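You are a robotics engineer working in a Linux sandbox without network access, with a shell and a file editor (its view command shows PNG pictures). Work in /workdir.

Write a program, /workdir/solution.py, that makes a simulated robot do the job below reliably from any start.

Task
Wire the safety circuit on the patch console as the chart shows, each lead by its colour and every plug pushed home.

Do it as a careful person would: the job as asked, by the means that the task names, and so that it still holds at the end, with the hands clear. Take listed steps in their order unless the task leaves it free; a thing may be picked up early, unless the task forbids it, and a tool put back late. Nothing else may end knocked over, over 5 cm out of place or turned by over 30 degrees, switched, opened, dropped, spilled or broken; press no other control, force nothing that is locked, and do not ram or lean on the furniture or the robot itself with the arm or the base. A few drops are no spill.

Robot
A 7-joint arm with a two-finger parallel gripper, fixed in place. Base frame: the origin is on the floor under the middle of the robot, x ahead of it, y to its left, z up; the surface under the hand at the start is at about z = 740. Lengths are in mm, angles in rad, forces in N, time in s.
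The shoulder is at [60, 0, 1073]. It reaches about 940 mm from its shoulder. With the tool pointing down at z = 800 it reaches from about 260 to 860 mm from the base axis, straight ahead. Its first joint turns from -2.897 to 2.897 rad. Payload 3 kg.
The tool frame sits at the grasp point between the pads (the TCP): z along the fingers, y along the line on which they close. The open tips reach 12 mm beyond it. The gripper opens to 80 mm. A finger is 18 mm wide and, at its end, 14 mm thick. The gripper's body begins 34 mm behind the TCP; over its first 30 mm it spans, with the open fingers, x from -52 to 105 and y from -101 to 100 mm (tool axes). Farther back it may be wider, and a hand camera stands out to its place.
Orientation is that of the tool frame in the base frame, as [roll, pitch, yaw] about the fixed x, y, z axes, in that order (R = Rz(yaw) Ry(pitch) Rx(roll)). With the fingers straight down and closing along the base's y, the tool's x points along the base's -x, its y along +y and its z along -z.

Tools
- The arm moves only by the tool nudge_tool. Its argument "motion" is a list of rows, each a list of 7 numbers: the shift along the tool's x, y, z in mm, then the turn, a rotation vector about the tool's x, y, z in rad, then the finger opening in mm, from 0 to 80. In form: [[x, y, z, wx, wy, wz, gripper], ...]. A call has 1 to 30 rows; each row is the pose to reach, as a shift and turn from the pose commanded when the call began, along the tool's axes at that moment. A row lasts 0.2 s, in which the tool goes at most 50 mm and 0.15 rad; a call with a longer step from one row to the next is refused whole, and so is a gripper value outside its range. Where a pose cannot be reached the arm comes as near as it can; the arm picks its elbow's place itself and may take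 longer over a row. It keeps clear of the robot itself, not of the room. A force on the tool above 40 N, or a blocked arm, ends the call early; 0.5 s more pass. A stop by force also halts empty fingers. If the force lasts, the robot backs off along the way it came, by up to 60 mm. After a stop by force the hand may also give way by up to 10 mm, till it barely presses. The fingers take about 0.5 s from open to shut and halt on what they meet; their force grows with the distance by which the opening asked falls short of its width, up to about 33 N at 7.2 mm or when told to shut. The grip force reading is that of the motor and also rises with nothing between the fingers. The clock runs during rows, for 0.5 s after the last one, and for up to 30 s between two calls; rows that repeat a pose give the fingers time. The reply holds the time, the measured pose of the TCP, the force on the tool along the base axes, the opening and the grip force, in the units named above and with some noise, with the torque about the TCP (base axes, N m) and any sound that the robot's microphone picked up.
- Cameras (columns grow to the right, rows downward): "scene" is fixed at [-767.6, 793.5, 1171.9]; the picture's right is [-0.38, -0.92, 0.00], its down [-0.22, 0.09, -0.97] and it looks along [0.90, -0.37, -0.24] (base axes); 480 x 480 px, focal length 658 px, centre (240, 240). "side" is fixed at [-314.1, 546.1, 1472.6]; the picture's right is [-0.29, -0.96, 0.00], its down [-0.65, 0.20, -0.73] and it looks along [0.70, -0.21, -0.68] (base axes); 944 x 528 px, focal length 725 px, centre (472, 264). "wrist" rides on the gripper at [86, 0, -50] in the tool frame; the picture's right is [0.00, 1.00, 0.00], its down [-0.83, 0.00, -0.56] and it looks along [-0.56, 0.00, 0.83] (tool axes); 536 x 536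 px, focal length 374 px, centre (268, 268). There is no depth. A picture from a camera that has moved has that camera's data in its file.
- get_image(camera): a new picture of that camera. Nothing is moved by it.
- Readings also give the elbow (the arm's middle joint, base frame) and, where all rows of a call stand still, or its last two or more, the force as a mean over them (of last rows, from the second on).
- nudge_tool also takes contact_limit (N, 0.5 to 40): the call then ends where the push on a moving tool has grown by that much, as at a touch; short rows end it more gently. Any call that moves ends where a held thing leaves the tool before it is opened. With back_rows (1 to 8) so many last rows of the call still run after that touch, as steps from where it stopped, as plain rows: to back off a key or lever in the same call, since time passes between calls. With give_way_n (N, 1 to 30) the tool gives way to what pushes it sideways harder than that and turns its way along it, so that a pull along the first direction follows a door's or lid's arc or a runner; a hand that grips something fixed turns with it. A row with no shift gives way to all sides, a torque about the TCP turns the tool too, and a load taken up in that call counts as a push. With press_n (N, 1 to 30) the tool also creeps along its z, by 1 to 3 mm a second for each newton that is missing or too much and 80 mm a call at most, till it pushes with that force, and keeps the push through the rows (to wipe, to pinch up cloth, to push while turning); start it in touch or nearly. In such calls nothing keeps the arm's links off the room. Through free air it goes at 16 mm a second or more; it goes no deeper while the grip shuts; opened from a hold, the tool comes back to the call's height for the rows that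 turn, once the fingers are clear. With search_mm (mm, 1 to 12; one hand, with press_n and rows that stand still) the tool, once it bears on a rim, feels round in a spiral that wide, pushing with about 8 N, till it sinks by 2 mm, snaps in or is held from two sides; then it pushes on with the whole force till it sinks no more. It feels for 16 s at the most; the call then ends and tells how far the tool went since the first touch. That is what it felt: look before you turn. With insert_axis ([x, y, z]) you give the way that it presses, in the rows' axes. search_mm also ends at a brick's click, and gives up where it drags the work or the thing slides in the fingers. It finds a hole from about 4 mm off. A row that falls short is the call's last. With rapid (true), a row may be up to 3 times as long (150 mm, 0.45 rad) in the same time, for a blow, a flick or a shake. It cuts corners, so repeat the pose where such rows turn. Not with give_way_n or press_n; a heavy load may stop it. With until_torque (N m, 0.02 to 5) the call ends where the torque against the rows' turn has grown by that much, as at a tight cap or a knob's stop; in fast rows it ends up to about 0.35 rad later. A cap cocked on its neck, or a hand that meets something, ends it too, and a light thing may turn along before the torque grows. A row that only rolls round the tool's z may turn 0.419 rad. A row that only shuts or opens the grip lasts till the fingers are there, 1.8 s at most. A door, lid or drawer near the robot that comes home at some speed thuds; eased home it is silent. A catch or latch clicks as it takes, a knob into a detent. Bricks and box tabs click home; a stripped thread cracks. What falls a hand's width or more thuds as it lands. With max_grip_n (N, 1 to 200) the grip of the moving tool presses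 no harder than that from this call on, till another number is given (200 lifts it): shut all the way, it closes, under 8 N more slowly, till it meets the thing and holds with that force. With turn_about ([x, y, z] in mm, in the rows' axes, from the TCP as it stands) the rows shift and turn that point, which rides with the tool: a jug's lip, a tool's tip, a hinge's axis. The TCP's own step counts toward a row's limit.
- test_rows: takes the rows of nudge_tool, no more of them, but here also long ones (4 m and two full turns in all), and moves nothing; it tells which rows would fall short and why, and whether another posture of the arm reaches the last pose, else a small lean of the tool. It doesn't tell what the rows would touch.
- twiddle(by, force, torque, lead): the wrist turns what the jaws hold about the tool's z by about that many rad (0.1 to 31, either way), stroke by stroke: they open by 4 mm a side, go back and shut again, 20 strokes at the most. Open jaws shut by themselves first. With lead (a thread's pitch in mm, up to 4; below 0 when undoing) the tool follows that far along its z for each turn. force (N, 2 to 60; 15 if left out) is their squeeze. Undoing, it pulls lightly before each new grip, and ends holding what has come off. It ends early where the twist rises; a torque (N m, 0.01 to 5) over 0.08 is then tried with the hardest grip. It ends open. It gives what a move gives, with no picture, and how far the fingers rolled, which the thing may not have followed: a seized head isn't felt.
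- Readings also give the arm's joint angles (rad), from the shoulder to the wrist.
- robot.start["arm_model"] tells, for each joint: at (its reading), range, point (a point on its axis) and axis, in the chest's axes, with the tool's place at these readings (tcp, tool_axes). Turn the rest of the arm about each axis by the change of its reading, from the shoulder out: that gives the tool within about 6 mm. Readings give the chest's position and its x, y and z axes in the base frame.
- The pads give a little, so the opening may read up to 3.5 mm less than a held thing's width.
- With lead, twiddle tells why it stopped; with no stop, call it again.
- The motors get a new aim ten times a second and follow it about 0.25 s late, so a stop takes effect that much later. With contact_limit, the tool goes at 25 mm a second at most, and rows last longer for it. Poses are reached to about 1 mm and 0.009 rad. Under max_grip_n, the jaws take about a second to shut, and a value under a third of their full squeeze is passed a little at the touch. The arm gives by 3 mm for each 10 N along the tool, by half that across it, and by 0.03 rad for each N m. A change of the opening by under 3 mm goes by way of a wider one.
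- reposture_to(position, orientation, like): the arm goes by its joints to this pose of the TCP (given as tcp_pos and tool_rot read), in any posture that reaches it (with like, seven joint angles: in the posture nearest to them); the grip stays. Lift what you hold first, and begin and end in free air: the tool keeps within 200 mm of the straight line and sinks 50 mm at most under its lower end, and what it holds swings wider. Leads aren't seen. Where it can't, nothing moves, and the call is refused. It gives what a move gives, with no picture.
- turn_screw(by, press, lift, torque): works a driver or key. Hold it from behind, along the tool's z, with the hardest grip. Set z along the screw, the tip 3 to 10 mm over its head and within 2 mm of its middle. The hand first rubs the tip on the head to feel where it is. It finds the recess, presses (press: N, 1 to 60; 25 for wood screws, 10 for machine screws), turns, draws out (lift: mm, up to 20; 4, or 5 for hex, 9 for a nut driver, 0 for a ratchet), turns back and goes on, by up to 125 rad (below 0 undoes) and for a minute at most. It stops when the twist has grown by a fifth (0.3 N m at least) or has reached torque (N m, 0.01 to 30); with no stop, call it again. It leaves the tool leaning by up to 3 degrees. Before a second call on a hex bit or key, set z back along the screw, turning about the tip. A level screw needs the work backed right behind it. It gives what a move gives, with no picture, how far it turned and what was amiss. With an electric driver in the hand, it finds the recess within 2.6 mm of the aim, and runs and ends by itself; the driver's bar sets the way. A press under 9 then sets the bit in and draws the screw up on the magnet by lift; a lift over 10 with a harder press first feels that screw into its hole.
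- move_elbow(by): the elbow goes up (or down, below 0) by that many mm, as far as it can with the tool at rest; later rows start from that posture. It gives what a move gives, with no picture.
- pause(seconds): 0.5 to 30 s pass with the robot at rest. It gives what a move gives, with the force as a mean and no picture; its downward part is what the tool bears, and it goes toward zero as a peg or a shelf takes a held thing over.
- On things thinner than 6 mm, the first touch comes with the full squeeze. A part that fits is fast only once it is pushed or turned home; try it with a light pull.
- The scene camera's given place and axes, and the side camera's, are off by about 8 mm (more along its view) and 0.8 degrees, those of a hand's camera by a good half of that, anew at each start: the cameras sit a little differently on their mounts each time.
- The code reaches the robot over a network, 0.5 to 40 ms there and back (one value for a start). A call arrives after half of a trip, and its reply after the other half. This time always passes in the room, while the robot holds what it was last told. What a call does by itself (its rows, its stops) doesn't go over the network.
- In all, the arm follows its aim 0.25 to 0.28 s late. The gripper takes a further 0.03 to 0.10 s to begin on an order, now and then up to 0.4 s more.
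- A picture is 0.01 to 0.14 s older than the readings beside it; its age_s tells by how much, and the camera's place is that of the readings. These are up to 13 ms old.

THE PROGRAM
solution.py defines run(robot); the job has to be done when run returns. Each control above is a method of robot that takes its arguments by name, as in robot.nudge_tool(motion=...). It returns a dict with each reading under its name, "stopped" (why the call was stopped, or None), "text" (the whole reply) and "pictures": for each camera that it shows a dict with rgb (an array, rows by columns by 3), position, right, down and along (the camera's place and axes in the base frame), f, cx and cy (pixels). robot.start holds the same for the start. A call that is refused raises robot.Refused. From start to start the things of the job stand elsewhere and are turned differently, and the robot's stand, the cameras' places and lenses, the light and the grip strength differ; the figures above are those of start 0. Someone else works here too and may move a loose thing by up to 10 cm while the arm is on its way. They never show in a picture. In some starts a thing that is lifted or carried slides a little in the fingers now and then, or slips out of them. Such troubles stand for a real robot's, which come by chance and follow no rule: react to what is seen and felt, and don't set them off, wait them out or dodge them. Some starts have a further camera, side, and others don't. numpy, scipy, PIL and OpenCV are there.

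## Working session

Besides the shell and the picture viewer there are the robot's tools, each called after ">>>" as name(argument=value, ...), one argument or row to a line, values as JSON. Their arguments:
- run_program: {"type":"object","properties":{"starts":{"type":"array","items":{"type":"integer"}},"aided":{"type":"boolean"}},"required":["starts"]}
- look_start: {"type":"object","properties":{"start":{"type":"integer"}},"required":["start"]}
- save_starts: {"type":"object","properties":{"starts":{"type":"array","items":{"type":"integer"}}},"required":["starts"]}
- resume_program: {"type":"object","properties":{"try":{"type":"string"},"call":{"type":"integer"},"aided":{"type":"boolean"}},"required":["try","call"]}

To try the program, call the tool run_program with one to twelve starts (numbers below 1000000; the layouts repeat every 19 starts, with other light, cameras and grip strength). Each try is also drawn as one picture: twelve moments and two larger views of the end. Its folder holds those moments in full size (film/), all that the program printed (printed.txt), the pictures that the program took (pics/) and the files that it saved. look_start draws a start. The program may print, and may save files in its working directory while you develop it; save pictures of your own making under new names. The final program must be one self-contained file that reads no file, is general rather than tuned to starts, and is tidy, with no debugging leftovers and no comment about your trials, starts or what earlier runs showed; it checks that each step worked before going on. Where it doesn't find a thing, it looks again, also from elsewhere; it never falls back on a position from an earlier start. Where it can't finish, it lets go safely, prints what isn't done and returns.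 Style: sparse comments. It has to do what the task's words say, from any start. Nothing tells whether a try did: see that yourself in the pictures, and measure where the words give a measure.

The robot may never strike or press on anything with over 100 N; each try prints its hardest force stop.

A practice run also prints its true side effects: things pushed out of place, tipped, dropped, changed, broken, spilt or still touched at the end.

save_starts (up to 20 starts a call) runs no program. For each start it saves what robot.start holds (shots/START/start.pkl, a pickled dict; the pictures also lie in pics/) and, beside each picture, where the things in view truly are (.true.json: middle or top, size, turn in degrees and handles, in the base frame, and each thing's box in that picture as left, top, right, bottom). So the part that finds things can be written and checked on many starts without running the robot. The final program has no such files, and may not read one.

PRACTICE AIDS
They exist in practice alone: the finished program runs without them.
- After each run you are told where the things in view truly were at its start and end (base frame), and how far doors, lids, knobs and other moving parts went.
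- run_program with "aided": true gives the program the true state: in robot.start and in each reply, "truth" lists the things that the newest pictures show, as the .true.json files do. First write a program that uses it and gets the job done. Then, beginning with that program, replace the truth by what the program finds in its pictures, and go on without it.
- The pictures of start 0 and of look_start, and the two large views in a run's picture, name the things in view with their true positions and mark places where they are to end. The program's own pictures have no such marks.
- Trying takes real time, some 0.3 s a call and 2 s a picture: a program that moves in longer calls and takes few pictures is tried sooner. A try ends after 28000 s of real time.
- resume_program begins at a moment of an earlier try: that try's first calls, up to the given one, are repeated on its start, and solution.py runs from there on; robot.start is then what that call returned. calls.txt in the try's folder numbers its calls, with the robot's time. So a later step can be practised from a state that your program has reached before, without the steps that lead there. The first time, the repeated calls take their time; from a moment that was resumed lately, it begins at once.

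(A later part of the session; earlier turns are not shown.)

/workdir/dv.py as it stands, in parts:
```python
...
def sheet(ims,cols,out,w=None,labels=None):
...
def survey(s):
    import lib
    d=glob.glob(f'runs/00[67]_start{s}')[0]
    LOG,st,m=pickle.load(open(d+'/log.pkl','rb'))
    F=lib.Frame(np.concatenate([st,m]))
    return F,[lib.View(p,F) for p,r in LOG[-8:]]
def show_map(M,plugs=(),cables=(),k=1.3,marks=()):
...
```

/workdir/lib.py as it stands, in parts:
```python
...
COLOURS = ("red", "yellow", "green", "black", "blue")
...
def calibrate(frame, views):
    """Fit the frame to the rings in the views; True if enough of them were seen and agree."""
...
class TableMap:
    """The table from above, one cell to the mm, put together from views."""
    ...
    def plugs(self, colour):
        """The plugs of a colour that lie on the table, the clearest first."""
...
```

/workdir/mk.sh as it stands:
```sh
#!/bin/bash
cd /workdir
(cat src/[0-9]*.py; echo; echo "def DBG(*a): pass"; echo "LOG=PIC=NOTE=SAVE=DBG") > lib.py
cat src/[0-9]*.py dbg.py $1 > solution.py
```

```bash
cd /workdir; cat src/30_table.py src/40_arm.py
```

```text
@dataclass
class Plug:
    colour: str
    place: np.ndarray
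    yaw: float
    score: float = 1.0

    def point(self, along):
        return self.place + along * heading(self.yaw)

    def covers(self, points):
        offsets = (points - self.point(-4)) @ turn(self.yaw * UP)
        return (abs(offsets[..., 0]) < 28) & (abs(offsets[..., 1]) < 10)


def on_table(points):
    x, y = points[..., 0], abs(points[..., 1])
    return (x > -TABLE_DEPTH) & (y < TABLE_HALF) & ((x < -1) | (y > CONSOLE_HALF + 25))


def plug_pattern():
    """Points round a plug seen from above, weighted by whether they should have its colour."""
    parts = [(lattice(np.arange(-13, 14, 2), np.arange(-4.5, 5, 1.5)), 0.50),
             (lattice(np.arange(-32, -16, 2), (-1, 0, 1)), 0.13),
             (lattice(np.arange(-13, 14, 2), (-10, 10)), -0.12),
             (lattice(np.arange(-27, -18, 2), (-6, 6)), -0.08),
             (lattice(np.arange(18, 29, 2), (-3, 0, 3)), -0.17)]
    weights = [np.full(len(points), share / len(points)) for points, share in parts]
    return np.concatenate([points for points, _ in parts]), np.concatenate(weights)


class TableMap:
    """The table from above, one cell to the mm, put together from views."""

    LOW = np.array([-TABLE_DEPTH - 20, -TABLE_HALF])
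    PATTERN, WEIGHTS = plug_pattern()

    def __init__(self, views):
        xs, ys = np.arange(self.LOW[0], 60), np.arange(self.LOW[1], TABLE_HALF)
        grid = lattice(xs, ys, (4,)).reshape(len(xs), len(ys), 3)
        seen = np.array([view.shows(grid) & on_table(grid) for view in views])
        pictures = np.array([view.sample(grid) for view in views])
        self.seen = seen.any(0)
        self.tint = np.median(pictures[seen], 0) if seen.any() else np.ones(3)
        far = [np.where(shown, norm(grid - view.pose()[0], axis=2), np.inf) for view, shown in zip(views, seen)]
        nearest = np.argmin(far, 0)
        ratio, ground = np.ones(grid.shape), np.ones(grid.shape[:2])
        for k in np.flatnonzero(seen.any((1, 2))):
            filled = ndimage.distance_transform_edt(~seen[k], return_distances=False, return_indices=True)
            part, own = pictures[k][tuple(filled)] / self.tint, nearest == k
            level = np.clip(part[..., :2].mean(-1) * 100, 0, 255).astype(np.uint8)
            ratio[own], ground[own] = part[own], np.maximum(cv2.medianBlur(level, 51), 35)[own] / 100
        self.scores = {c: np.clip(2.5 * s - 0.9, 0, 1) * self.seen for c, s in colour_scores(ratio, ground).items()}
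        self.taken = np.max(list(self.scores.values()), 0)
        self.rgb = np.clip(ratio * self.tint * self.seen[..., None], 0, 255).astype(np.uint8) #DBG

    def read(self, image, points):
        cells = np.moveaxis(points[..., :2] - self.LOW, -1, 0)
        return ndimage.map_coordinates(image, cells, order=1)

    def evidence(self, colour):
        """1 on the colour, -1 on bare table, 0 where something else may hide it."""
        return self.scores[colour] - self.seen * (1 - self.taken)

    def plugs(self, colour):
        """The plugs of a colour that lie on the table, the clearest first."""
        evidence = self.evidence(colour)
        thick = cv2.filter2D((evidence > 0.3).astype(np.float32), -1, disc(6) / disc(6).sum())
        seeds = np.argwhere(thick[::2, ::2] > 0.55) * 2 + self.LOW
        if not len(seeds):
            return []
        seeds = np.column_stack([seeds, np.full(len(seeds), BODY_SIDE)])

        def match(places, yaw):
            return self.read(evidence, places[..., None, :] + self.PATTERN @ turn(yaw * UP).T) @ self.WEIGHTS

        yaws = rad(np.arange(0, 360, 10))
        fits = np.array([match(seeds, yaw) for yaw in yaws])
        found = []
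        while fits.max() > 0.5 and len(found) < 5:
            k, i = np.unravel_index(fits.argmax(), fits.shape)
            x, y, yaw = descend(lambda p: -match(at_height(p, 0), p[2]), [*seeds[i, :2], yaws[k]], (1, 1, 0.08))
            place = np.array([x, y, BODY_SIDE])
            if not any(other.covers(place) for other in found):
                found.append(Plug(colour, place, wrap(yaw), float(match(place, yaw))))
            fits[:, found[-1].covers(seeds)] = fits[:, i] = 0
        # A plug whose pin seems to be inside the console is one in a socket.
        lying = [p for p in found if p.point(BODY_HALF + PIN)[0] < 9 or abs(p.place[1]) > CONSOLE_HALF]
        return sorted(lying, key=lambda p: -p.score)

    def cable(self, plug, length=500, step=4.0, beam=60):
        """Points along the plug's cable, from the end of its sleeve as far as it can be followed."""
        evidence = cv2.GaussianBlur(self.evidence(plug.colour), (0, 0), 1.0)
        bends = rad(np.arange(-24, 25, 6))
        paths = plug.point(-BODY_HALF - SLEEVE)[None, None]
        yaws, totals = np.array([plug.yaw + np.pi]), np.zeros(1)
        best, best_total = paths[0], 0.0
        for _ in range(int(length / step)):
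            new_yaws = (yaws[:, None] + bends).ravel()
            parents = np.repeat(np.arange(len(yaws)), len(bends))
            tips = paths[parents, -1] + step * heading(new_yaws)
            gains = self.read(evidence, tips) - 0.1 - 3 * np.tile(bends, len(yaws)) ** 2
            order = np.argsort(-(totals[parents] + gains))
            cells = np.column_stack([tips[order, :2] / 1.5, new_yaws[order] / 0.2]).round()
            keep = order[np.sort(np.unique(cells, axis=0, return_index=True)[1])][:beam]
            paths = np.concatenate([paths[parents[keep]], tips[keep, None]], 1)
            yaws, totals = new_yaws[keep], totals[parents[keep]] + gains[keep]
            if totals[0] > best_total:
                best, best_total = paths[0], totals[0]
            elif totals[0] < best_total - 5:
                break
        return best * (1, 1, 0)

    def lying_on(self, plug, cable):
        """The colours of the cables that pass over this plug or its cable."""
        line = np.array([plug.point(BODY_HALF - 2), *cable])
        points = np.concatenate([np.linspace(a, b, int(norm(b - a)) + 1) for a, b in zip(line, line[1:])])
        hidden = self.read(self.scores[plug.colour], points) < 0.3
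        return {c for c in COLOURS if (hidden & (self.read(self.scores[c], points) > 0.7)).sum() >= 3}


def descend(cost, start, steps):
    """A local minimum of the cost."""
    simplex = np.vstack([np.zeros(len(steps)), np.eye(len(steps))])
    start, steps = np.asarray(start, float), np.asarray(steps, float)
    options = {"initial_simplex": simplex, "xatol": 0.03, "fatol": np.inf, "maxfev": 300}
    found = minimize(lambda x: cost(start + x * steps), simplex[0], method="Nelder-Mead", options=options)
    return start + found.x * steps


def plug_solids():
    """Corner points of the body, with its rounded edges, and of the sleeve."""
    signs = lattice((-1, 1), (-1, 1), (-1, 1))
    half = np.array([BODY_HALF, BODY_SIDE, BODY_SIDE])
    body = np.concatenate([signs * (half - 1.1 * (1 - axis)) for axis in np.eye(3)])
    ring = np.roll(heading(rad(np.arange(0, 360, 45))), 1, axis=1)
    sleeve = np.concatenate([4.2 * ring - BODY_HALF * AHEAD, 2.8 * ring - (BODY_HALF + SLEEVE) * AHEAD])
    return body, sleeve


class Outline:
    """Matches a plug's outline to the part of a view round its expected place."""

    SOLIDS, ZOOM = plug_solids(), 3

    def __init__(self, view, colour, place, tint):
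        self.view = view
        reach = 45 * view.f / norm(place - view.pose()[0])
        self.corner = np.clip(view.project(place) - reach, 0, view.size - 9).astype(int)
        (u, v), size = self.corner, int(2 * reach)
        ratio = cv2.resize(view.rgb[v:v + size, u:u + size], None, fx=self.ZOOM, fy=self.ZOOM) / tint
        scores = colour_scores(ratio, np.percentile(ratio[..., :2].mean(-1), 55), 4)
        own, taken = (np.clip(2.5 * s - 0.9, 0, 1) for s in (scores[colour], np.max(list(scores.values()), 0)))
        self.evidence = (own - (1 - taken) - 0.1 * (taken - own)).astype(np.float32)

    def mask(self, place, axes):
        mask = np.zeros(self.evidence.shape, np.uint8)
        for solid in self.SOLIDS:
            pixels = (self.view.project(place + solid @ axes.T) - self.corner + 0.5) * self.ZOOM - 0.5
            hull = cv2.convexHull(np.clip(pixels * 16, -1e5, 1e5).round().astype(np.int32))
            cv2.fillConvexPoly(mask, hull, 1, shift=4)
        return mask

    def match(self, place, axes):
        """The evidence inside the outline: its sum and its mean."""
        mask = self.mask(place, axes)
        mean = cv2.mean(self.evidence, mask)[0]
        return mean * cv2.countNonZero(mask), mean


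def refine_plug(view, plug, tint):
    """The plug as a close view shows it."""
    outline = Outline(view, plug.colour, plug.place, tint)

    def match(p):
        return outline.match(at_height(p, BODY_SIDE), turn(p[2] * UP))

    pose = [*plug.place[:2], plug.yaw]
    for size in (3, 1):
        pose = descend(lambda p: -match(p)[0], pose, size * np.array([1, 1, 0.05]))
    return Plug(plug.colour, at_height(pose, BODY_SIDE), wrap(pose[2]), match(pose)[1])


class Kinematics:
    def __init__(self, start):
        model = start["arm_model"]
        chest = np.array(start["chest position"], float)
        self.zero = np.array(model["at"], float)
        self.low, self.high = np.array(model["range"], float).T
        self.points = np.array(model["point"], float) + chest
        self.axes = np.array(model["axis"], float)
        self.axes /= norm(self.axes, axis=1, keepdims=True)
        self.tcp = np.array(model["tcp"], float) + chest
        self.tool = Rotation.from_matrix(np.array(model["tool_axes"], float).T).as_matrix()

    def forward(self, q):
        """Tool place, tool axes, and the point and direction of each joint's axis."""
        R, shift = np.eye(3), np.zeros(3)
        points, axes = np.empty((7, 3)), np.empty((7, 3))
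        for i in range(7):
            points[i], axes[i] = R @ self.points[i] + shift, R @ self.axes[i]
            R = R @ turn(self.axes[i] * (q[i] - self.zero[i]))
            shift = points[i] - R @ self.points[i]
        return R @ self.tcp + shift, R @ self.tool, points, axes

    def solve(self, place, R, q, margin):
        """Joint angles near q that reach the pose, or None."""
        low, high = self.low + margin, self.high - margin
        q = np.clip(q, low, high)
        for _ in range(25):
            p, now, points, axes = self.forward(q)
            miss = np.concatenate([(place - p) / 300, cv2.Rodrigues(R @ now.T)[0].ravel()])
            if norm(miss) < 2e-3:
                return q
            J = np.vstack([np.cross(axes, p - points).T / 300, axes.T])
            for _ in range(3):
                step = J.T @ np.linalg.solve(J @ J.T + 1e-3 * np.eye(6), miss)
                stuck = ((q <= low) & (step < 0)) | ((q >= high) & (step > 0))
                if not stuck.any():
                    break
                J[:, stuck] = 0
            q = np.clip(q + step * min(1, 0.4 / max(abs(step).max(), 1e-9)), low, high)
        return None


class Arm:
    """Moves the hand by place, yaw and tilt. Its yaw is unwrapped, as far as the wrist has turned."""

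    def __init__(self, robot, frame):
        self.robot, self.frame = robot, frame
        self.kinematics = Kinematics(robot.start)
        self.opening = 80.0
        self.base_yaw = 0.0
        self.heard = ""
        self.read(robot.start)
        self.aim, self.aim_axes = self.base_place, self.base_axes

    def read(self, reply):
        self.base_place = np.array(reply["tcp_pos"], float)
        self.base_axes = Rotation.from_euler("xyz", reply["tool_rot"]).as_matrix()
        self.base_yaw += wrap(azimuth(self.base_axes[:, 1]) - np.pi / 2 - self.base_yaw)
        self.joints = np.array(reply["joint angles"], float)
        self.width = reply["gripper_width"]
        self.force = np.array(reply.get("mean force", reply["wrist_force"]), float) @ self.frame.axes
        self.stopped = reply.get("stopped")
        self.heard += "".join(line for line in reply.get("text", "").splitlines() if line.startswith("heard"))
        self.reply = reply #DBG

    @property
    def place(self):
        return self.frame.local(self.base_place)

    @property
    def axes(self):
        return self.frame.axes.T @ self.base_axes

    @property
    def yaw(self):
        return self.base_yaw - self.frame.yaw

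    @property
    def tilt(self):
        return np.arctan2(self.base_axes[:, 2] @ heading(self.base_yaw), -self.base_axes[2, 2])

    def unwrap(self, place, yaw):
        """The yaw plus the whole turns that bring it into the wrist's range."""
        middle = azimuth(self.frame.base(place)) - self.frame.yaw + rad(45)
        return middle + wrap(yaw - middle)

    def posture(self, place, yaw, tilt, margin=0.1):
        """Joint angles with the elbow up that reach the pose, or None."""
        target = self.frame.base(place)
        roll = azimuth(target) - self.frame.yaw - self.unwrap(place, yaw)
        for swing in (0, 0.8, -0.8):
            seed = np.array([azimuth(target) + 1.2 * swing, 0.5, -swing, 2.3, 0, 0.6, roll])
            q = self.kinematics.solve(target, self.frame.axes @ hand(yaw, tilt), seed, margin)
            if q is not None and abs(q[2]) < 1.2:
                return q
        return None

    def go(self, place=None, yaw=None, tilt=None, opening=None, step=44.0, rest=0, **options):
        """Move straight to the pose; True if the hand got there."""
        p0, yaw0, tilt0 = self.place, self.yaw, self.tilt
        place = p0 if place is None else np.array(place, float)
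        yaw = yaw0 if yaw is None else self.unwrap(place, yaw)
        tilt = tilt0 if tilt is None else tilt
        self.opening = self.opening if opening is None else float(opening)
        angle = np.hypot(yaw - yaw0, tilt - tilt0)
        count = int(max(1, np.ceil(norm(place - p0) / step), np.ceil(angle / 0.135)))
        poses = [(self.frame.base(p0 + (place - p0) * t),
                  self.frame.axes @ hand(yaw0 + (yaw - yaw0) * t, tilt0 + (tilt - tilt0) * t))
                 for t in np.arange(1, count + 1) / count]
        # The hand misses its aim a little; a short move keeps that miss, a long one doesn't.
        if norm(place - p0) < 25:
            self.aim = self.base_place
        if angle < 0.03:
            self.aim_axes = self.base_axes
        while poses:
            batch, poses = poses[:20], poses[20:]
            batch += batch[-1:] * (0 if poses else rest)
            self.read(self.robot.nudge_tool(motion=[self.row(*pose) for pose in batch], **options))
            self.aim, self.aim_axes = batch[-1]
            miss = turn_vector(self.aim_axes.T @ self.base_axes)
            DBG(self, "go", miss) #DBG
            if self.stopped or norm(self.base_place - self.aim) > 8 or norm(miss) > 0.05:
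                self.aim, self.aim_axes = self.base_place, self.base_axes
                return False
            self.aim = self.aim + 0.3 * (self.base_place - self.aim)
            self.aim_axes = self.aim_axes @ turn(0.3 * miss)
        return True

    def row(self, place, axes):
        w = turn_vector(self.aim_axes.T @ axes)
        shift = self.aim_axes.T @ (place - self.aim)
        return [*map(float, shift), *map(float, w * (norm(w) > 0.005)), self.opening]

    def grip(self, opening):
        self.go(opening=opening, rest=2)

    def untwist(self):
        """Bring the elbow back up if it has swung aside; needs free air all round."""
        like = self.posture(self.place, self.yaw, self.tilt)
        if like is None or abs(like - self.joints).max() < 0.5:
            return
        angles = Rotation.from_matrix(self.base_axes).as_euler("xyz")
        try:
            self.read(self.robot.reposture_to(position=self.base_place.tolist(), orientation=angles.tolist(),
                                              like=like.tolist()))
        except self.robot.Refused:
            LOG("reposture refused") #DBG
            return
        self.base_yaw = self.unwrap(self.place, self.yaw) + self.frame.yaw
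        DBG(self, "reposture", np.zeros(3)) #DBG
        self.aim, self.aim_axes = self.base_place, self.base_axes

    def look(self):
        picture = self.robot.get_image(camera="wrist")["pictures"]["wrist"]
        PIC(self, picture) #DBG
        return View(picture, self.frame)
```

```bash
cd /workdir; cat src/50_plan.py
```

```text
# A plug is held with the fingers leaning forward, so that the hand passes over the console.
TILT, GRIP_BACK = rad(25), 9.0
LOOK_TILT, CARRY_TILT = rad(5), rad(14)
GRIP_Z, OVER_CABLE_Z = 16.0, 20.0
PULL_Z, LOW_Z, CARRY_Z, CLEAR_Z = 42.0, 62.0, 78.0, 130.0
SNAG = 7.0  # the pull in N at which a lead counts as caught
CROWDED = 90.0  # the cost from which a plug is drawn into the clear before it is taken
HAND_BODY = np.concatenate([
    lattice((-21, 0, 21), np.linspace(-102, 102, 18), (-34,)),
    lattice((-21, 21), np.linspace(-102, 102, 5), (-60, -85, -110)),
    lattice((-53, -38), (-24, -8, 8, 24), (-43, -60, -80)),
    lattice((70, 92), (-15, 0, 15), (-47,)),
    lattice((106,), (-15, 0, 15), (-62, -80)),
])


def hand_points(opening):
    half = opening / 2
    sides = np.array([[0, half, 12], [0, half + 14, 12], [0, half + 18, -8], [0, half + 34, -28]])
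    fingers = np.concatenate([sides * (1, y, 1) + x * AHEAD for y in (-1, 1) for x in (-9, 0, 9)])
    return np.concatenate([HAND_BODY, fingers])


def tip_height(tilt):
    """The tool point's height when the fingertips touch the table."""
    return 12 * np.cos(tilt) + 9 * np.sin(abs(tilt))


@dataclass
class Grip:
    place: np.ndarray
    yaw: float
    tilt: float
    opening: float
    cost: float = 0.0

    def above(self, z):
        """The place at this height from which the fingers slide in lengthwise."""
        return self.place + (z - self.place[2]) * (UP - np.tan(self.tilt) * heading(self.yaw))

    def clearance(self, plugged):
        """How far the hand stays from the console and from the plugs that are in it."""
        x, y, z = (self.place + hand_points(self.opening) @ hand(self.yaw, self.tilt).T).T
        gap = np.max([-x, x - CONSOLE_DEPTH, abs(y) - CONSOLE_HALF, z - CONSOLE_TOP], 0).min()
        for socket in SOCKETS[list(plugged)]:
            gap = min(gap, np.max([-50 - x, abs(y - socket[1]) - BODY_SIDE, z - SOCKET_Z - BODY_SIDE], 0).min())
        return gap

    def fits(self, plugged):
        return min(self.clearance(plugged), replace(self, place=self.above(LOW_Z)).clearance(plugged)) > 5

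    def reachable(self, arm):
        poses = ((at_height(self.place, CLEAR_Z), min(self.tilt, LOOK_TILT)),
                 (self.above(LOW_Z), self.tilt), (self.place, self.tilt))
        return all(arm.posture(place, self.yaw, tilt) is not None for place, tilt in poses)


def area(table, image, origin, yaw, along, across):
    """The mm2 that the image marks in two strips, mirrored about the line from origin along yaw."""
    ys = np.arange(across[0] + 1, across[1], 2.0)
    points = lattice(np.arange(along[0] + 1, along[1], 2.0), np.concatenate([-ys, ys]))
    return 4 * table.read(image, origin + points @ turn(yaw * UP).T).sum()


def clutter(table, image, grip):
    """The mm2 that the image marks where the fingers come down and close."""
    return area(table, image, grip.place, grip.yaw, (-12, 14), (0, grip.opening / 2 + 16))


def besides(table, colour, line, radius):
    """What lies on the table apart from the thing of this colour that runs along the line."""
    band = np.zeros(table.taken.shape, np.uint8)
    cells = np.round(np.array(line)[:, :2] - table.LOW).astype(np.int32)[:, ::-1]
    cv2.polylines(band, [np.ascontiguousarray(cells)], False, 1, int(2 * radius))
    rest = np.max([score * (1 - band * (c == colour)) for c, score in table.scores.items()], 0)
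    return cv2.morphologyEx(rest, cv2.MORPH_OPEN, disc(1))


def round_plug(table, plug):
    return besides(table, plug.colour, [plug.point(-36), plug.point(20)], 8)


def plug_grip(plug, skew=0.0, spare=5.0, z=GRIP_Z):
    opening = 2 * (BODY_SIDE / np.cos(skew) + 11 * np.tan(abs(skew)) + spare)
    return Grip(at_height(plug.point(-GRIP_BACK), z), plug.yaw + skew, TILT, opening)


def plan_grip(arm, table, plug, plugged):
    """The best way to take the plug ready for its socket, or None."""
    others = round_plug(table, plug)
    bodies = cv2.morphologyEx(others, cv2.MORPH_OPEN, disc(4))
    covered = area(table, others, plug.place, plug.yaw, (-18, 6), (0, 4))
    grips = []
    for skew, spare in itertools.product(rad([0, -8, 8, -16, 16, -24, 24]), (6.0, 3.5)):
        grip = plug_grip(plug, skew, spare)
        if grip.fits(plugged):
            cables = clutter(table, others, grip)
            if cables > 30:
                grip = plug_grip(plug, skew, spare, OVER_CABLE_Z)
            grip.cost = (min(cables, 26 + 0.13 * cables) + 3 * clutter(table, bodies, grip) + 4 * covered
                         + 60 * abs(skew) + 2 * (6 - spare))
            grips.append(grip)
    return next((g for g in sorted(grips, key=lambda g: g.cost) if g.reachable(arm)), None)


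def cable_grips(table, colour, cable, plugged, tried):
    """Ways to pinch the cable, as (index, grip), those near its plug and in the clear first."""
    for i in range(4, min(len(cable) - 3, 70), 2):
        others = besides(table, colour, cable[max(0, i - 8):i + 9], 5)
        along = azimuth(cable[i - 2] - cable[i + 2])
        grips = []
        for back, skew, tilt in itertools.product((0, np.pi), rad(np.arange(-60, 61, 15)), rad([8, 25, -18])):
            opening = 2 * (3 / np.cos(skew) + 8 * np.tan(abs(skew)) + 5)
            grip = Grip(at_height(cable[i], tip_height(tilt) + 0.3), wrap(along + back + skew), tilt, opening)
            if abs(grip.yaw) < rad(125) and grip.clearance(plugged) > 5:
                grip.cost = (4 * i + 40 * skew ** 2 + 40 * abs(tilt - rad(8)) + 5 * back
                             + 1.5 * clutter(table, others, grip) + 120 * tried(grip.place))
                grips.append(grip)
        for grip in sorted(grips, key=lambda g: g.cost)[:12]:
            yield i, grip


def dragged(chain, goals):
    """The chain's shape after its first point has been drawn straight to each of the goals."""
    links = norm(np.diff(chain, axis=0), axis=1)
    points = np.repeat(chain[:, None], len(goals), 1)
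    for t in np.linspace(0, 1, 21)[1:]:
        points[0] = chain[0] + t * (goals - chain[0])
        for k, length in enumerate(links):
            link = points[k + 1] - points[k]
            points[k + 1] = points[k] + link * length / (norm(link, axis=1, keepdims=True) + 1e-9)
    return points


def resting_cost(table, others, plug, plugged):
    """How poor a place this is for a plug that is to be taken from there."""
    grip = plug_grip(plug, spare=12)
    crowd = area(table, others, plug.place, plug.yaw, (-35, 25), (0, 36))
    return (3 * max(0, 30 - grip.clearance(plugged)) + 0.2 * crowd + 20 * max(0, abs(plug.yaw) - 0.5)
            + max(0, -220 - plug.place[0]) + max(0, abs(plug.place[1]) - 300))


def within_tether(places, anchor, length):
    """Which places a cable of this length reaches with ease from a socket, if it is in one."""
    return np.full(len(places), True) if anchor is None else norm(places - anchor + 40 * AHEAD, axis=1) < length - 80


def plan_pull(arm, table, plug, cable, plugged, anchor, tried):
    """Where to pinch the plug's cable and where to lay it down, so that the plug can be taken."""
    pinches = sorted(cable_grips(table, plug.colour, cable, plugged, tried), key=lambda pinch: pinch[1].cost)
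    pinches = (pinch for pinch in pinches[:250] if pinch[1].fits(plugged) and pinch[1].reachable(arm))
    for i, grip in itertools.islice(pinches, 8):
        chain = np.array([*cable[i:2:-4], at_height(plug.point(8), 0)])
        inward = cable[i - 2] - cable[i + 2]
        goals = lattice(np.arange(-250, -60, 20), np.arange(-260, 261, 20) + grip.place[1])
        goals = goals[(abs(goals[:, 1]) < TABLE_HALF - 70) & within_tether(goals, anchor, CABLE - 4 * i)]
        ends = dragged(chain, goals)
        others = besides(table, plug.colour, [plug.point(20), *cable[:i + 10]], 9)
        options = []
        for goal, last, end in zip(goals, ends[-2], ends[-1]):
            yaw = azimuth(end - last)
            laid = Plug(plug.colour, end - 8 * heading(yaw), yaw)
            pushed = max(0, (goal - chain[0]) @ inward / norm(inward))
            stays = max(0, 45 - norm((laid.place - plug.place)[:2]))
            cost = resting_cost(table, others, laid, plugged) + 0.08 * norm(goal - chain[0]) + 0.3 * pushed + stays
            options.append((cost, goal, laid))
        for _, goal, laid in sorted(options, key=lambda option: option[0])[:50]:
            line = azimuth(laid.place - goal) + (0 if heading(grip.yaw) @ inward > 0 else np.pi)
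            yaw = grip.yaw + np.clip(wrap(line - grip.yaw), -1, 1)
            down = Grip(at_height(goal, grip.place[2] + 8), yaw, min(grip.tilt, rad(8)), 24)
            path = [Grip(at_height(grip.place + t * (down.place - grip.place), PULL_Z),
                         grip.yaw + t * (yaw - grip.yaw), grip.tilt + t * (down.tilt - grip.tilt), 5)
                    for t in np.linspace(0, 1, 9)]
            if (min(g.clearance(plugged) for g in [*path, down]) > 4
                    and down.reachable(arm) and plug_grip(laid).reachable(arm)):
                return grip, down
    return None


def plan_rest(arm, table, colour, plugged, anchor):
    """A clear place near the hand to lay down the plug that it holds."""
    places = lattice(np.arange(-230, -90, 20), np.arange(-320, 321, 20))
    plugs = [Plug(colour, place, 0.0) for place in places[within_tether(places, anchor, CABLE)]]
    plugs.sort(key=lambda p: resting_cost(table, table.taken, p, plugged) + 0.12 * norm(p.place - arm.place))
    return next((grip for grip in map(plug_grip, plugs[:60]) if grip.reachable(arm)), None)
```

```bash
cd /workdir; cat src/60_job.py dbg.py ev.py ih.py
```

```text
class Trouble(Exception):
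    """A step that didn't work out."""


class Job:
    def __init__(self, robot):
        self.frame = Frame()
        self.arm = Arm(robot, self.frame)
        self.chart = None
        self.plugged = set()
        self.table = None
        self.attempts = []

    def look_from(self, place, yaw, tilt):
        self.arm.go(place, yaw, tilt, opening=80, rest=1)
        return self.arm.look()

    def find_console(self):
        view = View(self.arm.robot.start["pictures"]["wrist"], self.frame)
        sweep = azimuth(self.arm.place) + rad(np.array([0, 35, -35, 70, -70, 105, -105]))
        for yaw in sweep:
            for _ in range(3):
                count, span, middle, facing = socket_row(view)
                if count >= 8 and span == len(RINGS) - 1:
                    self.frame.set([*middle[:2], TABLE_Z, facing, *np.zeros(6)])
                    return
                if count < 5:
                    break
                view = self.look_from(middle - 190 * heading(facing) + 340 * UP, facing, rad(8))
            view = self.look_from(400 * heading(yaw) + 390 * UP, yaw, rad(8))
        raise Trouble("the console wasn't found")

    def study_console(self):
        """Read the chart, and measure the console and the camera's mount from several sides."""
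        views = []
        for x, y, z in ((-110, 0, 440), (-70, -70, 420), (-70, 70, 420), (-30, 0, 400), (-150, 0, 470)):
            views.append(self.look_from((x, y, z), 0, rad(22)))
            self.chart = read_chart(views[-1])
            if self.chart:
                break
        else:
            raise Trouble("the chart couldn't be read")
        for shift in (0, 25):
            for x, y, z, yaw, tilt in ((-110, 110, 170, -25, 10), (-75, 0, 120, 0, 18), (-110, -110, 170, 25, 10)):
                views.append(self.look_from((x - shift, y, z + shift), rad(yaw), rad(tilt)))
            above = self.look_down()
            if calibrate(self.frame, views + above):
                self.table = TableMap(above)
                return
        raise Trouble("the sockets couldn't be measured")

    def look_down(self):
        sides = (-220, 0, 220) if self.arm.place[1] < 0 else (220, 0, -220)
        views = []
        for y in sides:
            views.append(self.look_from((-112, y, 290), 0, rad(-20)))
            if y == 0:
                self.arm.untwist()
        return views

    def rise(self):
        arm = self.arm
        here = Grip(arm.place, arm.yaw, max(arm.tilt, 0), arm.opening)
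        if arm.place[2] < LOW_Z:
            arm.go(here.above(LOW_Z + 10), step=20)
        arm.go(at_height(arm.place, max(arm.place[2], CLEAR_Z + 20)), tilt=min(arm.tilt, LOOK_TILT))

    def settle(self, place, yaw, tilt, within):
        for _ in range(4):
            self.arm.go(place, yaw, tilt, rest=1)
            if norm((self.arm.place - place) * (0.6, 1, 1)) < within:
                return True
        return norm(self.arm.place - place) < 2 * within

    def hover(self, grip):
        """Look at the place of a grip from close above."""
        if not self.arm.go(at_height(grip.place, CLEAR_Z), grip.yaw, min(grip.tilt, LOOK_TILT), opening=80, rest=1):
            raise Trouble("out of reach")
        view = self.arm.look()
        return view, TableMap([view])

    def close_on(self, grip):
        arm = self.arm
        if not (arm.go(grip.above(LOW_Z), grip.yaw, grip.tilt, opening=grip.opening)
                and arm.go(grip.above(grip.place[2] + 15), step=12, rest=1)
                and self.settle(grip.above(grip.place[2] + 15), grip.yaw, grip.tilt, 1.2)):
            raise Trouble("the way down is blocked")
        arm.go(grip.place, step=3, rest=1, contact_limit=6)
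        if arm.force[2] > 2:
            arm.go(arm.place + (0.5 + 0.3 * arm.force[2]) * UP)
        arm.grip(0)

    def pull(self, colour, grip, down):
        """Draw a plug into the clear by its cable."""
        arm = self.arm
        _, near = self.hover(grip)
        offsets = np.arange(-6, 6.1, 0.5)
        line = grip.place + np.outer(offsets, heading(grip.yaw + np.pi / 2))
        seen = ndimage.gaussian_filter1d(near.read(near.scores[colour], line), 3)
        if seen.max() < 0.4:
            raise Trouble("the cable has moved")
        self.close_on(replace(grip, place=line[np.argmax(seen - 0.02 * abs(offsets))]))
        if arm.width < 1.2:
            raise Trouble("the cable was missed")
        if arm.go(at_height(arm.place, PULL_Z), contact_limit=SNAG):
            arm.go(at_height(down.place, PULL_Z), down.yaw, down.tilt, contact_limit=SNAG)
        arm.look() #DBG
        arm.go(at_height(arm.place, down.place[2]), step=4, contact_limit=SNAG)
        arm.grip(down.opening)
        self.rise()

    def take(self, plug, grip, bold):
        """Pick the plug up; gives how far its axis is below the tool point."""
        arm = self.arm
        view, near = self.hover(grip)
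        again = [p for p in near.plugs(plug.colour) if norm(p.place - plug.place) < 14]
        seen = refine_plug(view, again[0] if again else plug, near.tint)
        NOTE("refined", plug.__dict__, seen.__dict__, f"{seen.place - plug.place} {np.degrees(seen.yaw - plug.yaw):.1f} {seen.score:.2f}") #DBG
        if seen.score < 0.35 or abs(wrap(seen.yaw - plug.yaw)) > 0.5:
            raise Trouble("the plug has moved")
        grip = plan_grip(arm, near, seen, self.plugged)
        LOG("grip", grip) #DBG
        if grip is None or grip.cost > CROWDED + 30 and not bold:
            raise Trouble("the plug is covered")
        self.close_on(grip)
        arm.look() #DBG
        if not 9.5 < arm.width < 12.6:
            raise Trouble("the plug isn't square in the fingers")
        drop = arm.place[2] - BODY_SIDE
        over_pin = area(near, round_plug(near, seen), seen.place, seen.yaw, (4, 34), (0, 6))
        if over_pin > 30 or seen.point(BODY_HALF + PIN)[0] > -60:
            arm.go(arm.place - 35 * heading(grip.yaw) + 7 * UP, contact_limit=SNAG)
        if not arm.go(replace(grip, place=arm.place).above(LOW_Z), contact_limit=SNAG):
            raise Trouble("the lead is caught")
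        arm.look() #DBG
        return drop

    def carry(self, place, yaw=0.0):
        """Bring the held plug to a place, above the plugs that are in the console; True if it got there."""
        arm = self.arm
        start, goal = at_height(arm.place, CARRY_Z), at_height(place, CARRY_Z)
        turned = arm.unwrap(goal, yaw)
        legs = [(start, arm.yaw), (goal, yaw)]
        if any(Grip(start + t * (goal - start), arm.yaw + t * (turned - arm.yaw), CARRY_TILT, 12).clearance(self.plugged) < 4
               for t in np.linspace(0, 1, 12)):
            legs[1:1] = [((min(start[0], -130), start[1], CARRY_Z), arm.yaw), ((-130, goal[1], CARRY_Z), yaw)]
        for k, (place, yaw) in enumerate(legs):
            if not arm.go(place, yaw, CARRY_TILT if k else None, contact_limit=SNAG) and (k or arm.stopped):
                return False
        return True

    def push(self, index):
        """Push the held plug on into its socket; True if it snapped home."""
        arm = self.arm
        arm.go(arm.place + (-BODY_HALF - GRIP_BACK + 8 - arm.place[0]) * AHEAD, step=2, rest=1, contact_limit=20)
        NOTE("pushed", f"{arm.place - SOCKETS[index]} {arm.heard}") #DBG
        return "snap" in arm.heard

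    def insert(self, index, drop):
        arm = self.arm
        home = SOCKETS[index] + (-BODY_HALF - GRIP_BACK, 0, drop)
        if not self.carry(home - 75 * AHEAD):
            raise Trouble("the lead is caught")
        arm.look() #DBG
        arm.go(home + (-45, 0, 12), 0, TILT, step=20, rest=1)
        arm.look() #DBG
        self.settle(home - (PIN + 6) * AHEAD, 0, TILT, 0.7)
        arm.look() #DBG
        if arm.width < 9:
            raise Trouble("the plug has slipped out")
        arm.heard = ""
        arm.go(arm.place + 13 * AHEAD, step=2, rest=1, contact_limit=8)
        if arm.place[0] < home[0] - PIN + 3.5:
            NOTE("search") #DBG
            arm.go(rest=3, press_n=12, search_mm=5, insert_axis=(AHEAD @ arm.axes).tolist())
        if not self.push(index) and arm.place[0] > home[0] - 10:
            # A plug that sits askew in the fingers binds; let go, and the socket sets it straight.
            arm.grip(20)
            self.settle((arm.place[0] - 1, home[1], SOCKET_Z + GRIP_Z - BODY_SIDE), 0, TILT, 0.7)
            arm.grip(0)
            arm.look() #DBG
            self.push(index)
        if "snap" not in arm.heard:
            arm.go(arm.place - 30 * AHEAD, step=10)
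            raise Trouble("the plug didn't snap home")
        arm.grip(24)
        self.plugged.add(index)
        arm.go(arm.place + (-22, 0, 25), step=15)
        self.rise()

    def let_go(self, colour):
        """Lay down whatever is held, away from the console, and lift the hand."""
        arm = self.arm
        if arm.opening == 0 and arm.width > 1.2 and arm.place[2] > 30:
            rest = plan_rest(arm, self.table, colour, self.plugged, self.anchor(colour))
            if rest and self.carry(rest.place):
                arm.go(at_height(arm.place, LOW_Z), tilt=TILT)
            else:
                arm.go((min(arm.place[0], -130), *arm.place[1:]), contact_limit=SNAG)
            arm.go(at_height(arm.place, GRIP_Z + 3), step=4, contact_limit=6)
        if arm.opening == 0:
            arm.grip(min(80, arm.width + 12))
        self.rise()

    def sockets(self, colour, plugged):
        return [i for i, c in enumerate(self.chart) if c == colour and (i in self.plugged) == plugged]

    def anchor(self, colour):
        return next((SOCKETS[i] for i in self.sockets(colour, True)), None)

    def socket_for(self, plug, mates):
        """Of two free sockets, the one that leaves the lead untwisted."""
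        free = self.sockets(plug.colour, False)
        if len(free) == 2 and mates:
            pins = heading(plug.yaw) + heading(mates[0].yaw)
            return free[0] if np.cross(pins, plug.place - mates[0].place)[2] > 0 else free[1]
        return min(free, key=lambda i: abs(SOCKETS[i][1] - plug.place[1]))

    def tried(self, colour, place):
        return sum(c == colour and norm((p - place)[:2]) < 12 for c, p in self.attempts)

    def choose(self):
        """The next thing to do, as a colour and a function."""
        table, arm = self.table, self.arm
        loose = {c: table.plugs(c)[:len(self.sockets(c, False))] for c in COLOURS}
        cables = {c: [table.cable(plug) for plug in plugs] for c, plugs in loose.items()}

        def turn_of(colour):
            """Leads on top and near the console go first, and a lead that is begun is finished."""
            over = set().union(*map(table.lying_on, loose[colour], cables[colour]))
            return (90 * sum(bool(loose[c]) for c in over) - 0.5 * max(p.place[0] for p in loose[colour])
                    - 120 * len(self.sockets(colour, True)) + 20 * sum(c == colour for c, _ in self.attempts))

        order = sorted((c for c in COLOURS if loose[c]), key=turn_of)
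        every = [p.__dict__ for c in order for p in loose[c]] #DBG
        LOG("order", [(c, round(turn_of(c))) for c in order]) #DBG
        for bold, colour in itertools.product((False, True), order):
            plugs = loose[colour]
            ready = [(grip.cost + CROWDED * self.tried(colour, grip.place), plug, grip) for plug in plugs
                     for grip in [plan_grip(arm, table, plug, self.plugged)] if grip]
            LOG("ready", colour, [(round(c), p.place[:2].round().tolist(), round(p.score, 2)) for c, p, g in ready]) #DBG
            ready = [option for option in ready if bold or option[0] < CROWDED]
            if ready:
                _, plug, grip = min(ready, key=lambda option: option[0] - 0.5 * option[1].place[0])
                index = self.socket_for(plug, [p for p in plugs if p is not plug])
                self.attempts.append((colour, grip.place))
                NOTE("take", table.rgb, every, [grip.place, SOCKETS[index]], colour) #DBG
                return colour, lambda: self.insert(index, self.take(plug, grip, bold))
            pulls = [plan_pull(arm, table, plug, cable, self.plugged, self.anchor(colour), partial(self.tried, colour))
                     for plug, cable in zip(plugs, cables[colour]) if not bold]
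            if any(pulls):
                grip, down = min(filter(None, pulls), key=lambda pull: pull[0].cost)
                self.attempts.append((colour, grip.place))
                NOTE("pull", table.rgb, every, [grip.place, down.place], colour) #DBG
                return colour, lambda: self.pull(colour, grip, down)
        NOTE("none", table.rgb, every, []) #DBG
        return None, None

    def wire(self):
        self.find_console()
        self.study_console()
        troubles = 0 #DBG
        for _ in range(30):
            colour, action = self.choose()
            if not action:
                break
            try:
                action()
            except Trouble as trouble:
                print(trouble) #DBG
                NOTE("trouble", str(trouble)) #DBG
                troubles += 1 #DBG
                self.let_go(colour)
            self.table = TableMap(self.look_down())
            if len(self.plugged) == len(SOCKETS) or troubles > 6:
                break
        NOTE("end", self.table.rgb, [], []) #DBG
        for y in (120, -120): self.look_from((-30, y, 180), 0, rad(-20)) #DBG
        print(sorted(self.plugged), _) #DBG


def run(robot):
    job = Job(robot)
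    try:
        job.wire()
    finally:
        SAVE(job.frame) #DBG
import pickle, time, os
np.set_printoptions(precision=2,suppress=True,linewidth=220)
_log=None
EV=[]
def LOG(*a):
    global _log
    if _log is None: _log=open('log.txt','w')
    print(*a,file=_log,flush=True)
def DBG(a,what,miss):
    extra=[l for l in a.reply['text'].split('\n') if l.split(':')[0] not in ('clock','tcp_pos','tool_rot','wrist_force','mean force','ft_torque','gripper_width','grip_force','joint angles','elbow','chest position','chest axes',"joints allow a turn about the tool's z of",'stops so far')]
    LOG(f"  . {what} t={a.reply['clock']} {a.place.round(1)} y={np.degrees(a.yaw):.0f} t={np.degrees(a.tilt):.1f} e={(a.place-a.frame.local(a.aim)).round(1)} {np.degrees(norm(miss)):.1f} F={a.force.round(1)} w={a.width} q={a.joints} {extra if extra else ''}")
_n=[0]
def PIC(a,picture):
    p=dict(picture); p['rgb']=cv2.imencode('.png',np.ascontiguousarray(p['rgb']))[1]
    EV.append(('pic',p,a.base_place,a.base_axes,a.width)); LOG('  pic',len(EV)-1)
def NOTE(kind,*a):
    EV.append((kind,*a)); LOG('NOTE',len(EV)-1,kind,*[x for x in a if isinstance(x,str)])
def SAVE(frame):
    pickle.dump((EV,frame.state),open('ev.pkl','wb'))
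import sys,pickle,numpy as np,cv2,glob
import lib,dv
def load(run):
    d=glob.glob(f'runs/{run}')[0]
    EV,st=pickle.load(open(d+'/ev.pkl','rb'))
    return EV,lib.Frame(st)
def view(EV,F,i):
    p=dict(EV[i][1]); p['rgb']=cv2.imdecode(p['rgb'],1); return lib.View(p,F)
class M: pass
def mp(e):
    m=M(); m.rgb=e[1]; m.LOW=lib.TableMap.LOW
    plugs=[lib.Plug(**d) for d in e[2]]
    return dv.show_map(m,plugs,marks=[e[3]] if len(e[3]) else [])
def maps(run,cols=3,w=640,sel=None):
    EV,F=load(run)
    idx=[i for i,e in enumerate(EV) if e[0] in('pull','take','none','end','move')]
    if sel: idx=[i for i in idx if sel[0]<=i<=sel[1]]
    dv.sheet([mp(EV[i])[30:,60:-60] for i in idx],cols,'view/maps.png',w=w,labels=[f'{i} {EV[i][0]} {EV[i][4] if len(EV[i])>4 else ""}' for i in idx])
def pics(run,idx,cols=4,w=400,box=None):
    EV,F=load(run)
    ims=[view(EV,F,i).rgb for i in idx]
    if box: ims=[i[box[1]:box[3],box[0]:box[2]] for i in ims]
    dv.sheet(ims,cols,'view/pics.png',w=w,labels=idx)
if __name__=='__main__':
    if sys.argv[1]=='m': maps(sys.argv[2],sel=[int(x) for x in sys.argv[3:5]] or None)
    else: pics(sys.argv[2],[int(x) for x in sys.argv[3:]])
import ev,dv,numpy as np,lib
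def cases(run):
    EV,F=ev.load(run); out=[]
    for i,e in enumerate(EV):
        if e[0]=='take':
            j=i+1; seq=[]
            while j<len(EV) and EV[j][0] not in('take','pull','end','none','relay'): seq.append(j); j+=1
            kinds=[EV[k][0] for k in seq]
            if 'pushed' not in kinds: continue
            r=kinds.index('refined'); pics=[k for k in seq[r:kinds.index('pushed')] if EV[k][0]=='pic']
            res='ok'
            if 'search' in kinds: res='search'
            if kinds.count('pushed')>1: res+='+regrip'
            if 'trouble' in kinds: res+='+FAIL'
            out.append((run,e[4],pics,res,EV,F))
    return out
if __name__=='__main__':
    C=[c for s in (0,1,7,8,11,13) for c in cases(f'009_start{s}')]
    import collections; print(collections.Counter(c[3] for c in C))
    bad=[c for c in C if c[3]!='ok'][:12]
    ims=[];lab=[]
    for c in bad:
        for k in c[2][:5]:
            ims.append(ev.view(c[4],c[5],k).rgb[335:455,208:328]); lab.append(f'{c[0][9:]}:{k} {c[3][:1]}{"F" if "FAIL" in c[3] else ""} z{c[5].local(c[4][k][2])[2]:.0f}')
    dv.sheet(ims,10,'view/a.png',w=192,labels=lab)
```

View /workdir/start0/pics/000_side.png

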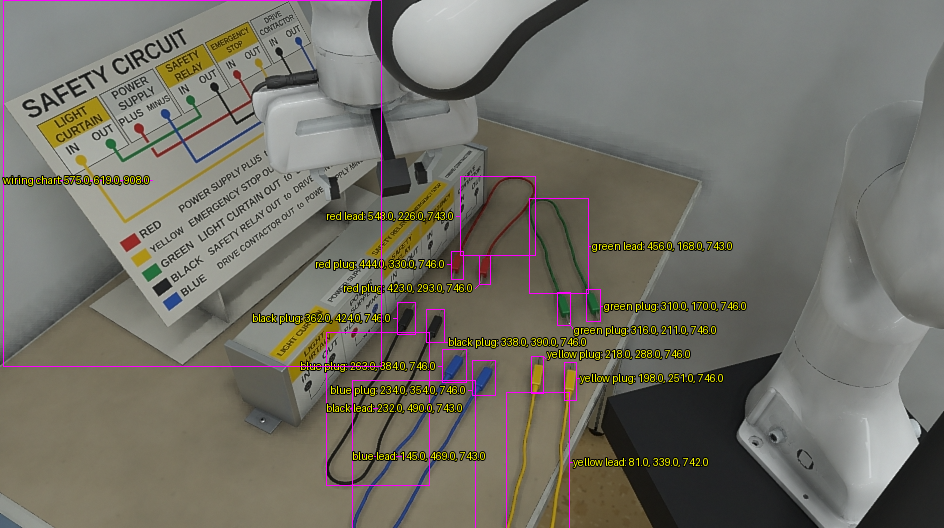

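```bash
cd /workdir; ls; ls runs view shots; cat dv.py v8.py; cat runs/009_start7/printed.txt; ls runs/009_start7
```

```text
ba0.pkl
ba0.py
base0.py
dbg.py
dv.py
ev.py
ih.py
lib.py
mk.sh
old
pics
r1.py
r2.py
runs
shots
solution.py
src
start0
t1.py
t2.py
t3.py
v1.py
v10.py
v11.py
v12.py
v2.py
v3.py
v4.py
v5.py
v6.py
v7.py
v8.py
v9.py
view
runs:
002_start0
003_start0
004_start0
005_start0
006_start0
006_start1
006_start2
006_start3
006_start4
006_start5
006_start6
006_start7
006_start8
006_start9
007_start10
007_start11
007_start12
007_start13
007_start14
007_start15
007_start16
007_start17
007_start18
008_start13
008_start7
009_start0
009_start1
009_start11
009_start13
009_start7
009_start8

shots:
0
1
10
11
12
13
14
15
16
17
18
2
3
4
5
6
7
8
9

view:
a.png
b.png
maps.png
pics.png
scene.png
side_a.png
side_b.png
side_c.png
wrist.png
import numpy as np, pickle, json, cv2
def load(s): return pickle.load(open(f'shots/{s}/start.pkl','rb'))
def ray(p,u,v): 
    d=np.array(p['along'])+np.array(p['right'])*(u-p['cx'])/p['f']+np.array(p['down'])*(v-p['cy'])/p['f']; return d/np.linalg.norm(d)
def onz(p,u,v,z):
    d=ray(p,u,v); o=np.array(p['position']); return o+d*(z-o[2])/d[2]
def crop(src,box,k,out):
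    im=cv2.imread(src) if isinstance(src,str) else src[:,:,::-1]
    x0,y0,x1,y1=box
    cv2.imwrite(out,cv2.resize(im[y0:y1,x0:x1],None,fx=k,fy=k,interpolation=cv2.INTER_CUBIC))
def sheet(ims,cols,out,w=None,labels=None):
    ims=[np.ascontiguousarray(i) for i in ims]
    if w: ims=[cv2.resize(i,(w,int(i.shape[0]*w/i.shape[1])),interpolation=cv2.INTER_AREA if w<i.shape[1] else cv2.INTER_CUBIC) for i in ims]
    H=max(i.shape[0] for i in ims); W=max(i.shape[1] for i in ims); rows=(len(ims)+cols-1)//cols
    S=np.zeros((H*rows,W*cols,3),np.uint8)
    for k,i in enumerate(ims):
        i=i.copy(); cv2.putText(i,str(labels[k] if labels else k),(4,16),0,0.5,(255,0,255),1)
        S[(k//cols)*H:(k//cols)*H+i.shape[0],(k%cols)*W:(k%cols)*W+i.shape[1]]=i
    cv2.imwrite(out,S[:,:,::-1])
import glob
def survey(s):
    import lib
    d=glob.glob(f'runs/00[67]_start{s}')[0]
    LOG,st,m=pickle.load(open(d+'/log.pkl','rb'))
    F=lib.Frame(np.concatenate([st,m]))
    return F,[lib.View(p,F) for p,r in LOG[-8:]]
def show_map(M,plugs=(),cables=(),k=1.3,marks=()):
    import lib
    im=np.ascontiguousarray(np.clip(M.rgb*k,0,255).astype(np.uint8)[::-1,::-1])
    H,W=im.shape[:2]
    P=lambda p:(int(round(W-1-(p[1]-M.LOW[1]))),int(round(H-1-(p[0]-M.LOW[0]))))
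    for c in cables:
        for p in c[::2]: cv2.circle(im,P(p),1,(255,255,255),-1)
    for p in plugs:
        R=lib.turn(p.yaw*lib.UP); q=p.place+np.array([[15,6,0],[33,0,0],[15,-6,0],[-15,-6,0],[-15,6,0]])@R.T
        cv2.polylines(im,[np.array([P(x) for x in q])],True,(255,0,255),1)
        cv2.putText(im,f'{p.score:.2f}',P(p.place+[10,10,0]),0,0.4,(0,255,255),1)
    for a,b in marks: cv2.arrowedLine(im,P(a),P(b),(255,128,0),1,tipLength=0.1)
    return im
def truth(s):
    out={}
    for f in glob.glob(f'shots/{s}/pics/*.true.json'):
        for t in json.load(open(f))['things']:
            if t['name'].endswith('plug'): out[tuple(t['centre'])]=t['name'].split()[0]
    return [(c,np.array(p)) for p,c in out.items()]
class Fake:
    def __init__(s,n): s.start=load(n)
from dv import *
from lib import *
import time
np.set_printoptions(precision=1,suppress=True,linewidth=200)
ims=[]
for s in range(19):
    F,V=survey(s); calibrate(F,V[:7]); arm=Arm(Fake(s),F)
    M=TableMap(V[4:7]); P=[p for c in COLOURS for p in M.plugs(c)]
    out=[];marks=[]; t=time.time()
    for p in P:
        g=plan_grip(arm,M,p,[])
        if g and g.cost<CROWDED: out.append(f'{p.colour[:3]}:{g.cost:.0f}'+'^'*int(g.place[2]>17))
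        else:
            r=plan_pull(arm,M,p,M.cable(p),[],None,lambda p:0); out.append(f'{p.colour[:3]}:'+(f'P{r[0].cost:.0f}' if r else 'NONE'))
            if r: marks.append((r[0].place,r[1].place))
    print(s,len(P),*out,f'{time.time()-t:.1f}s')
    ims.append(show_map(M,P,marks=marks)[30:,60:-60])
k=(0,1,3,4,10,11,12,14,15,16,18,8)
sheet([ims[i] for i in k],3,'view/a.png',w=640,labels=k)
the plug is covered
[0, 1, 2, 3, 4, 5, 6, 7, 8, 9] 13
calls.txt
ev.pkl
film
film.png
log.txt
pics
printed.txt
solution.py
```

```bash
cd /workdir; ./mk.sh; cat > v13.py <<'E'
from dv import *
from lib import *
ims=[]
for s in range(19):
    F,V=survey(s); calibrate(F,V[:7])
    M=TableMap(V[4:7]); P=[p for c in COLOURS for p in M.plugs(c)]
    ims.append(show_map(M,P)[30:,:])
sheet(ims[:10],2,'view/a.png',w=900,labels=range(10))
sheet(ims[10:],2,'view/b.png',w=900,labels=range(10,19))
E
python v13.py
```

```text
(no output)
```

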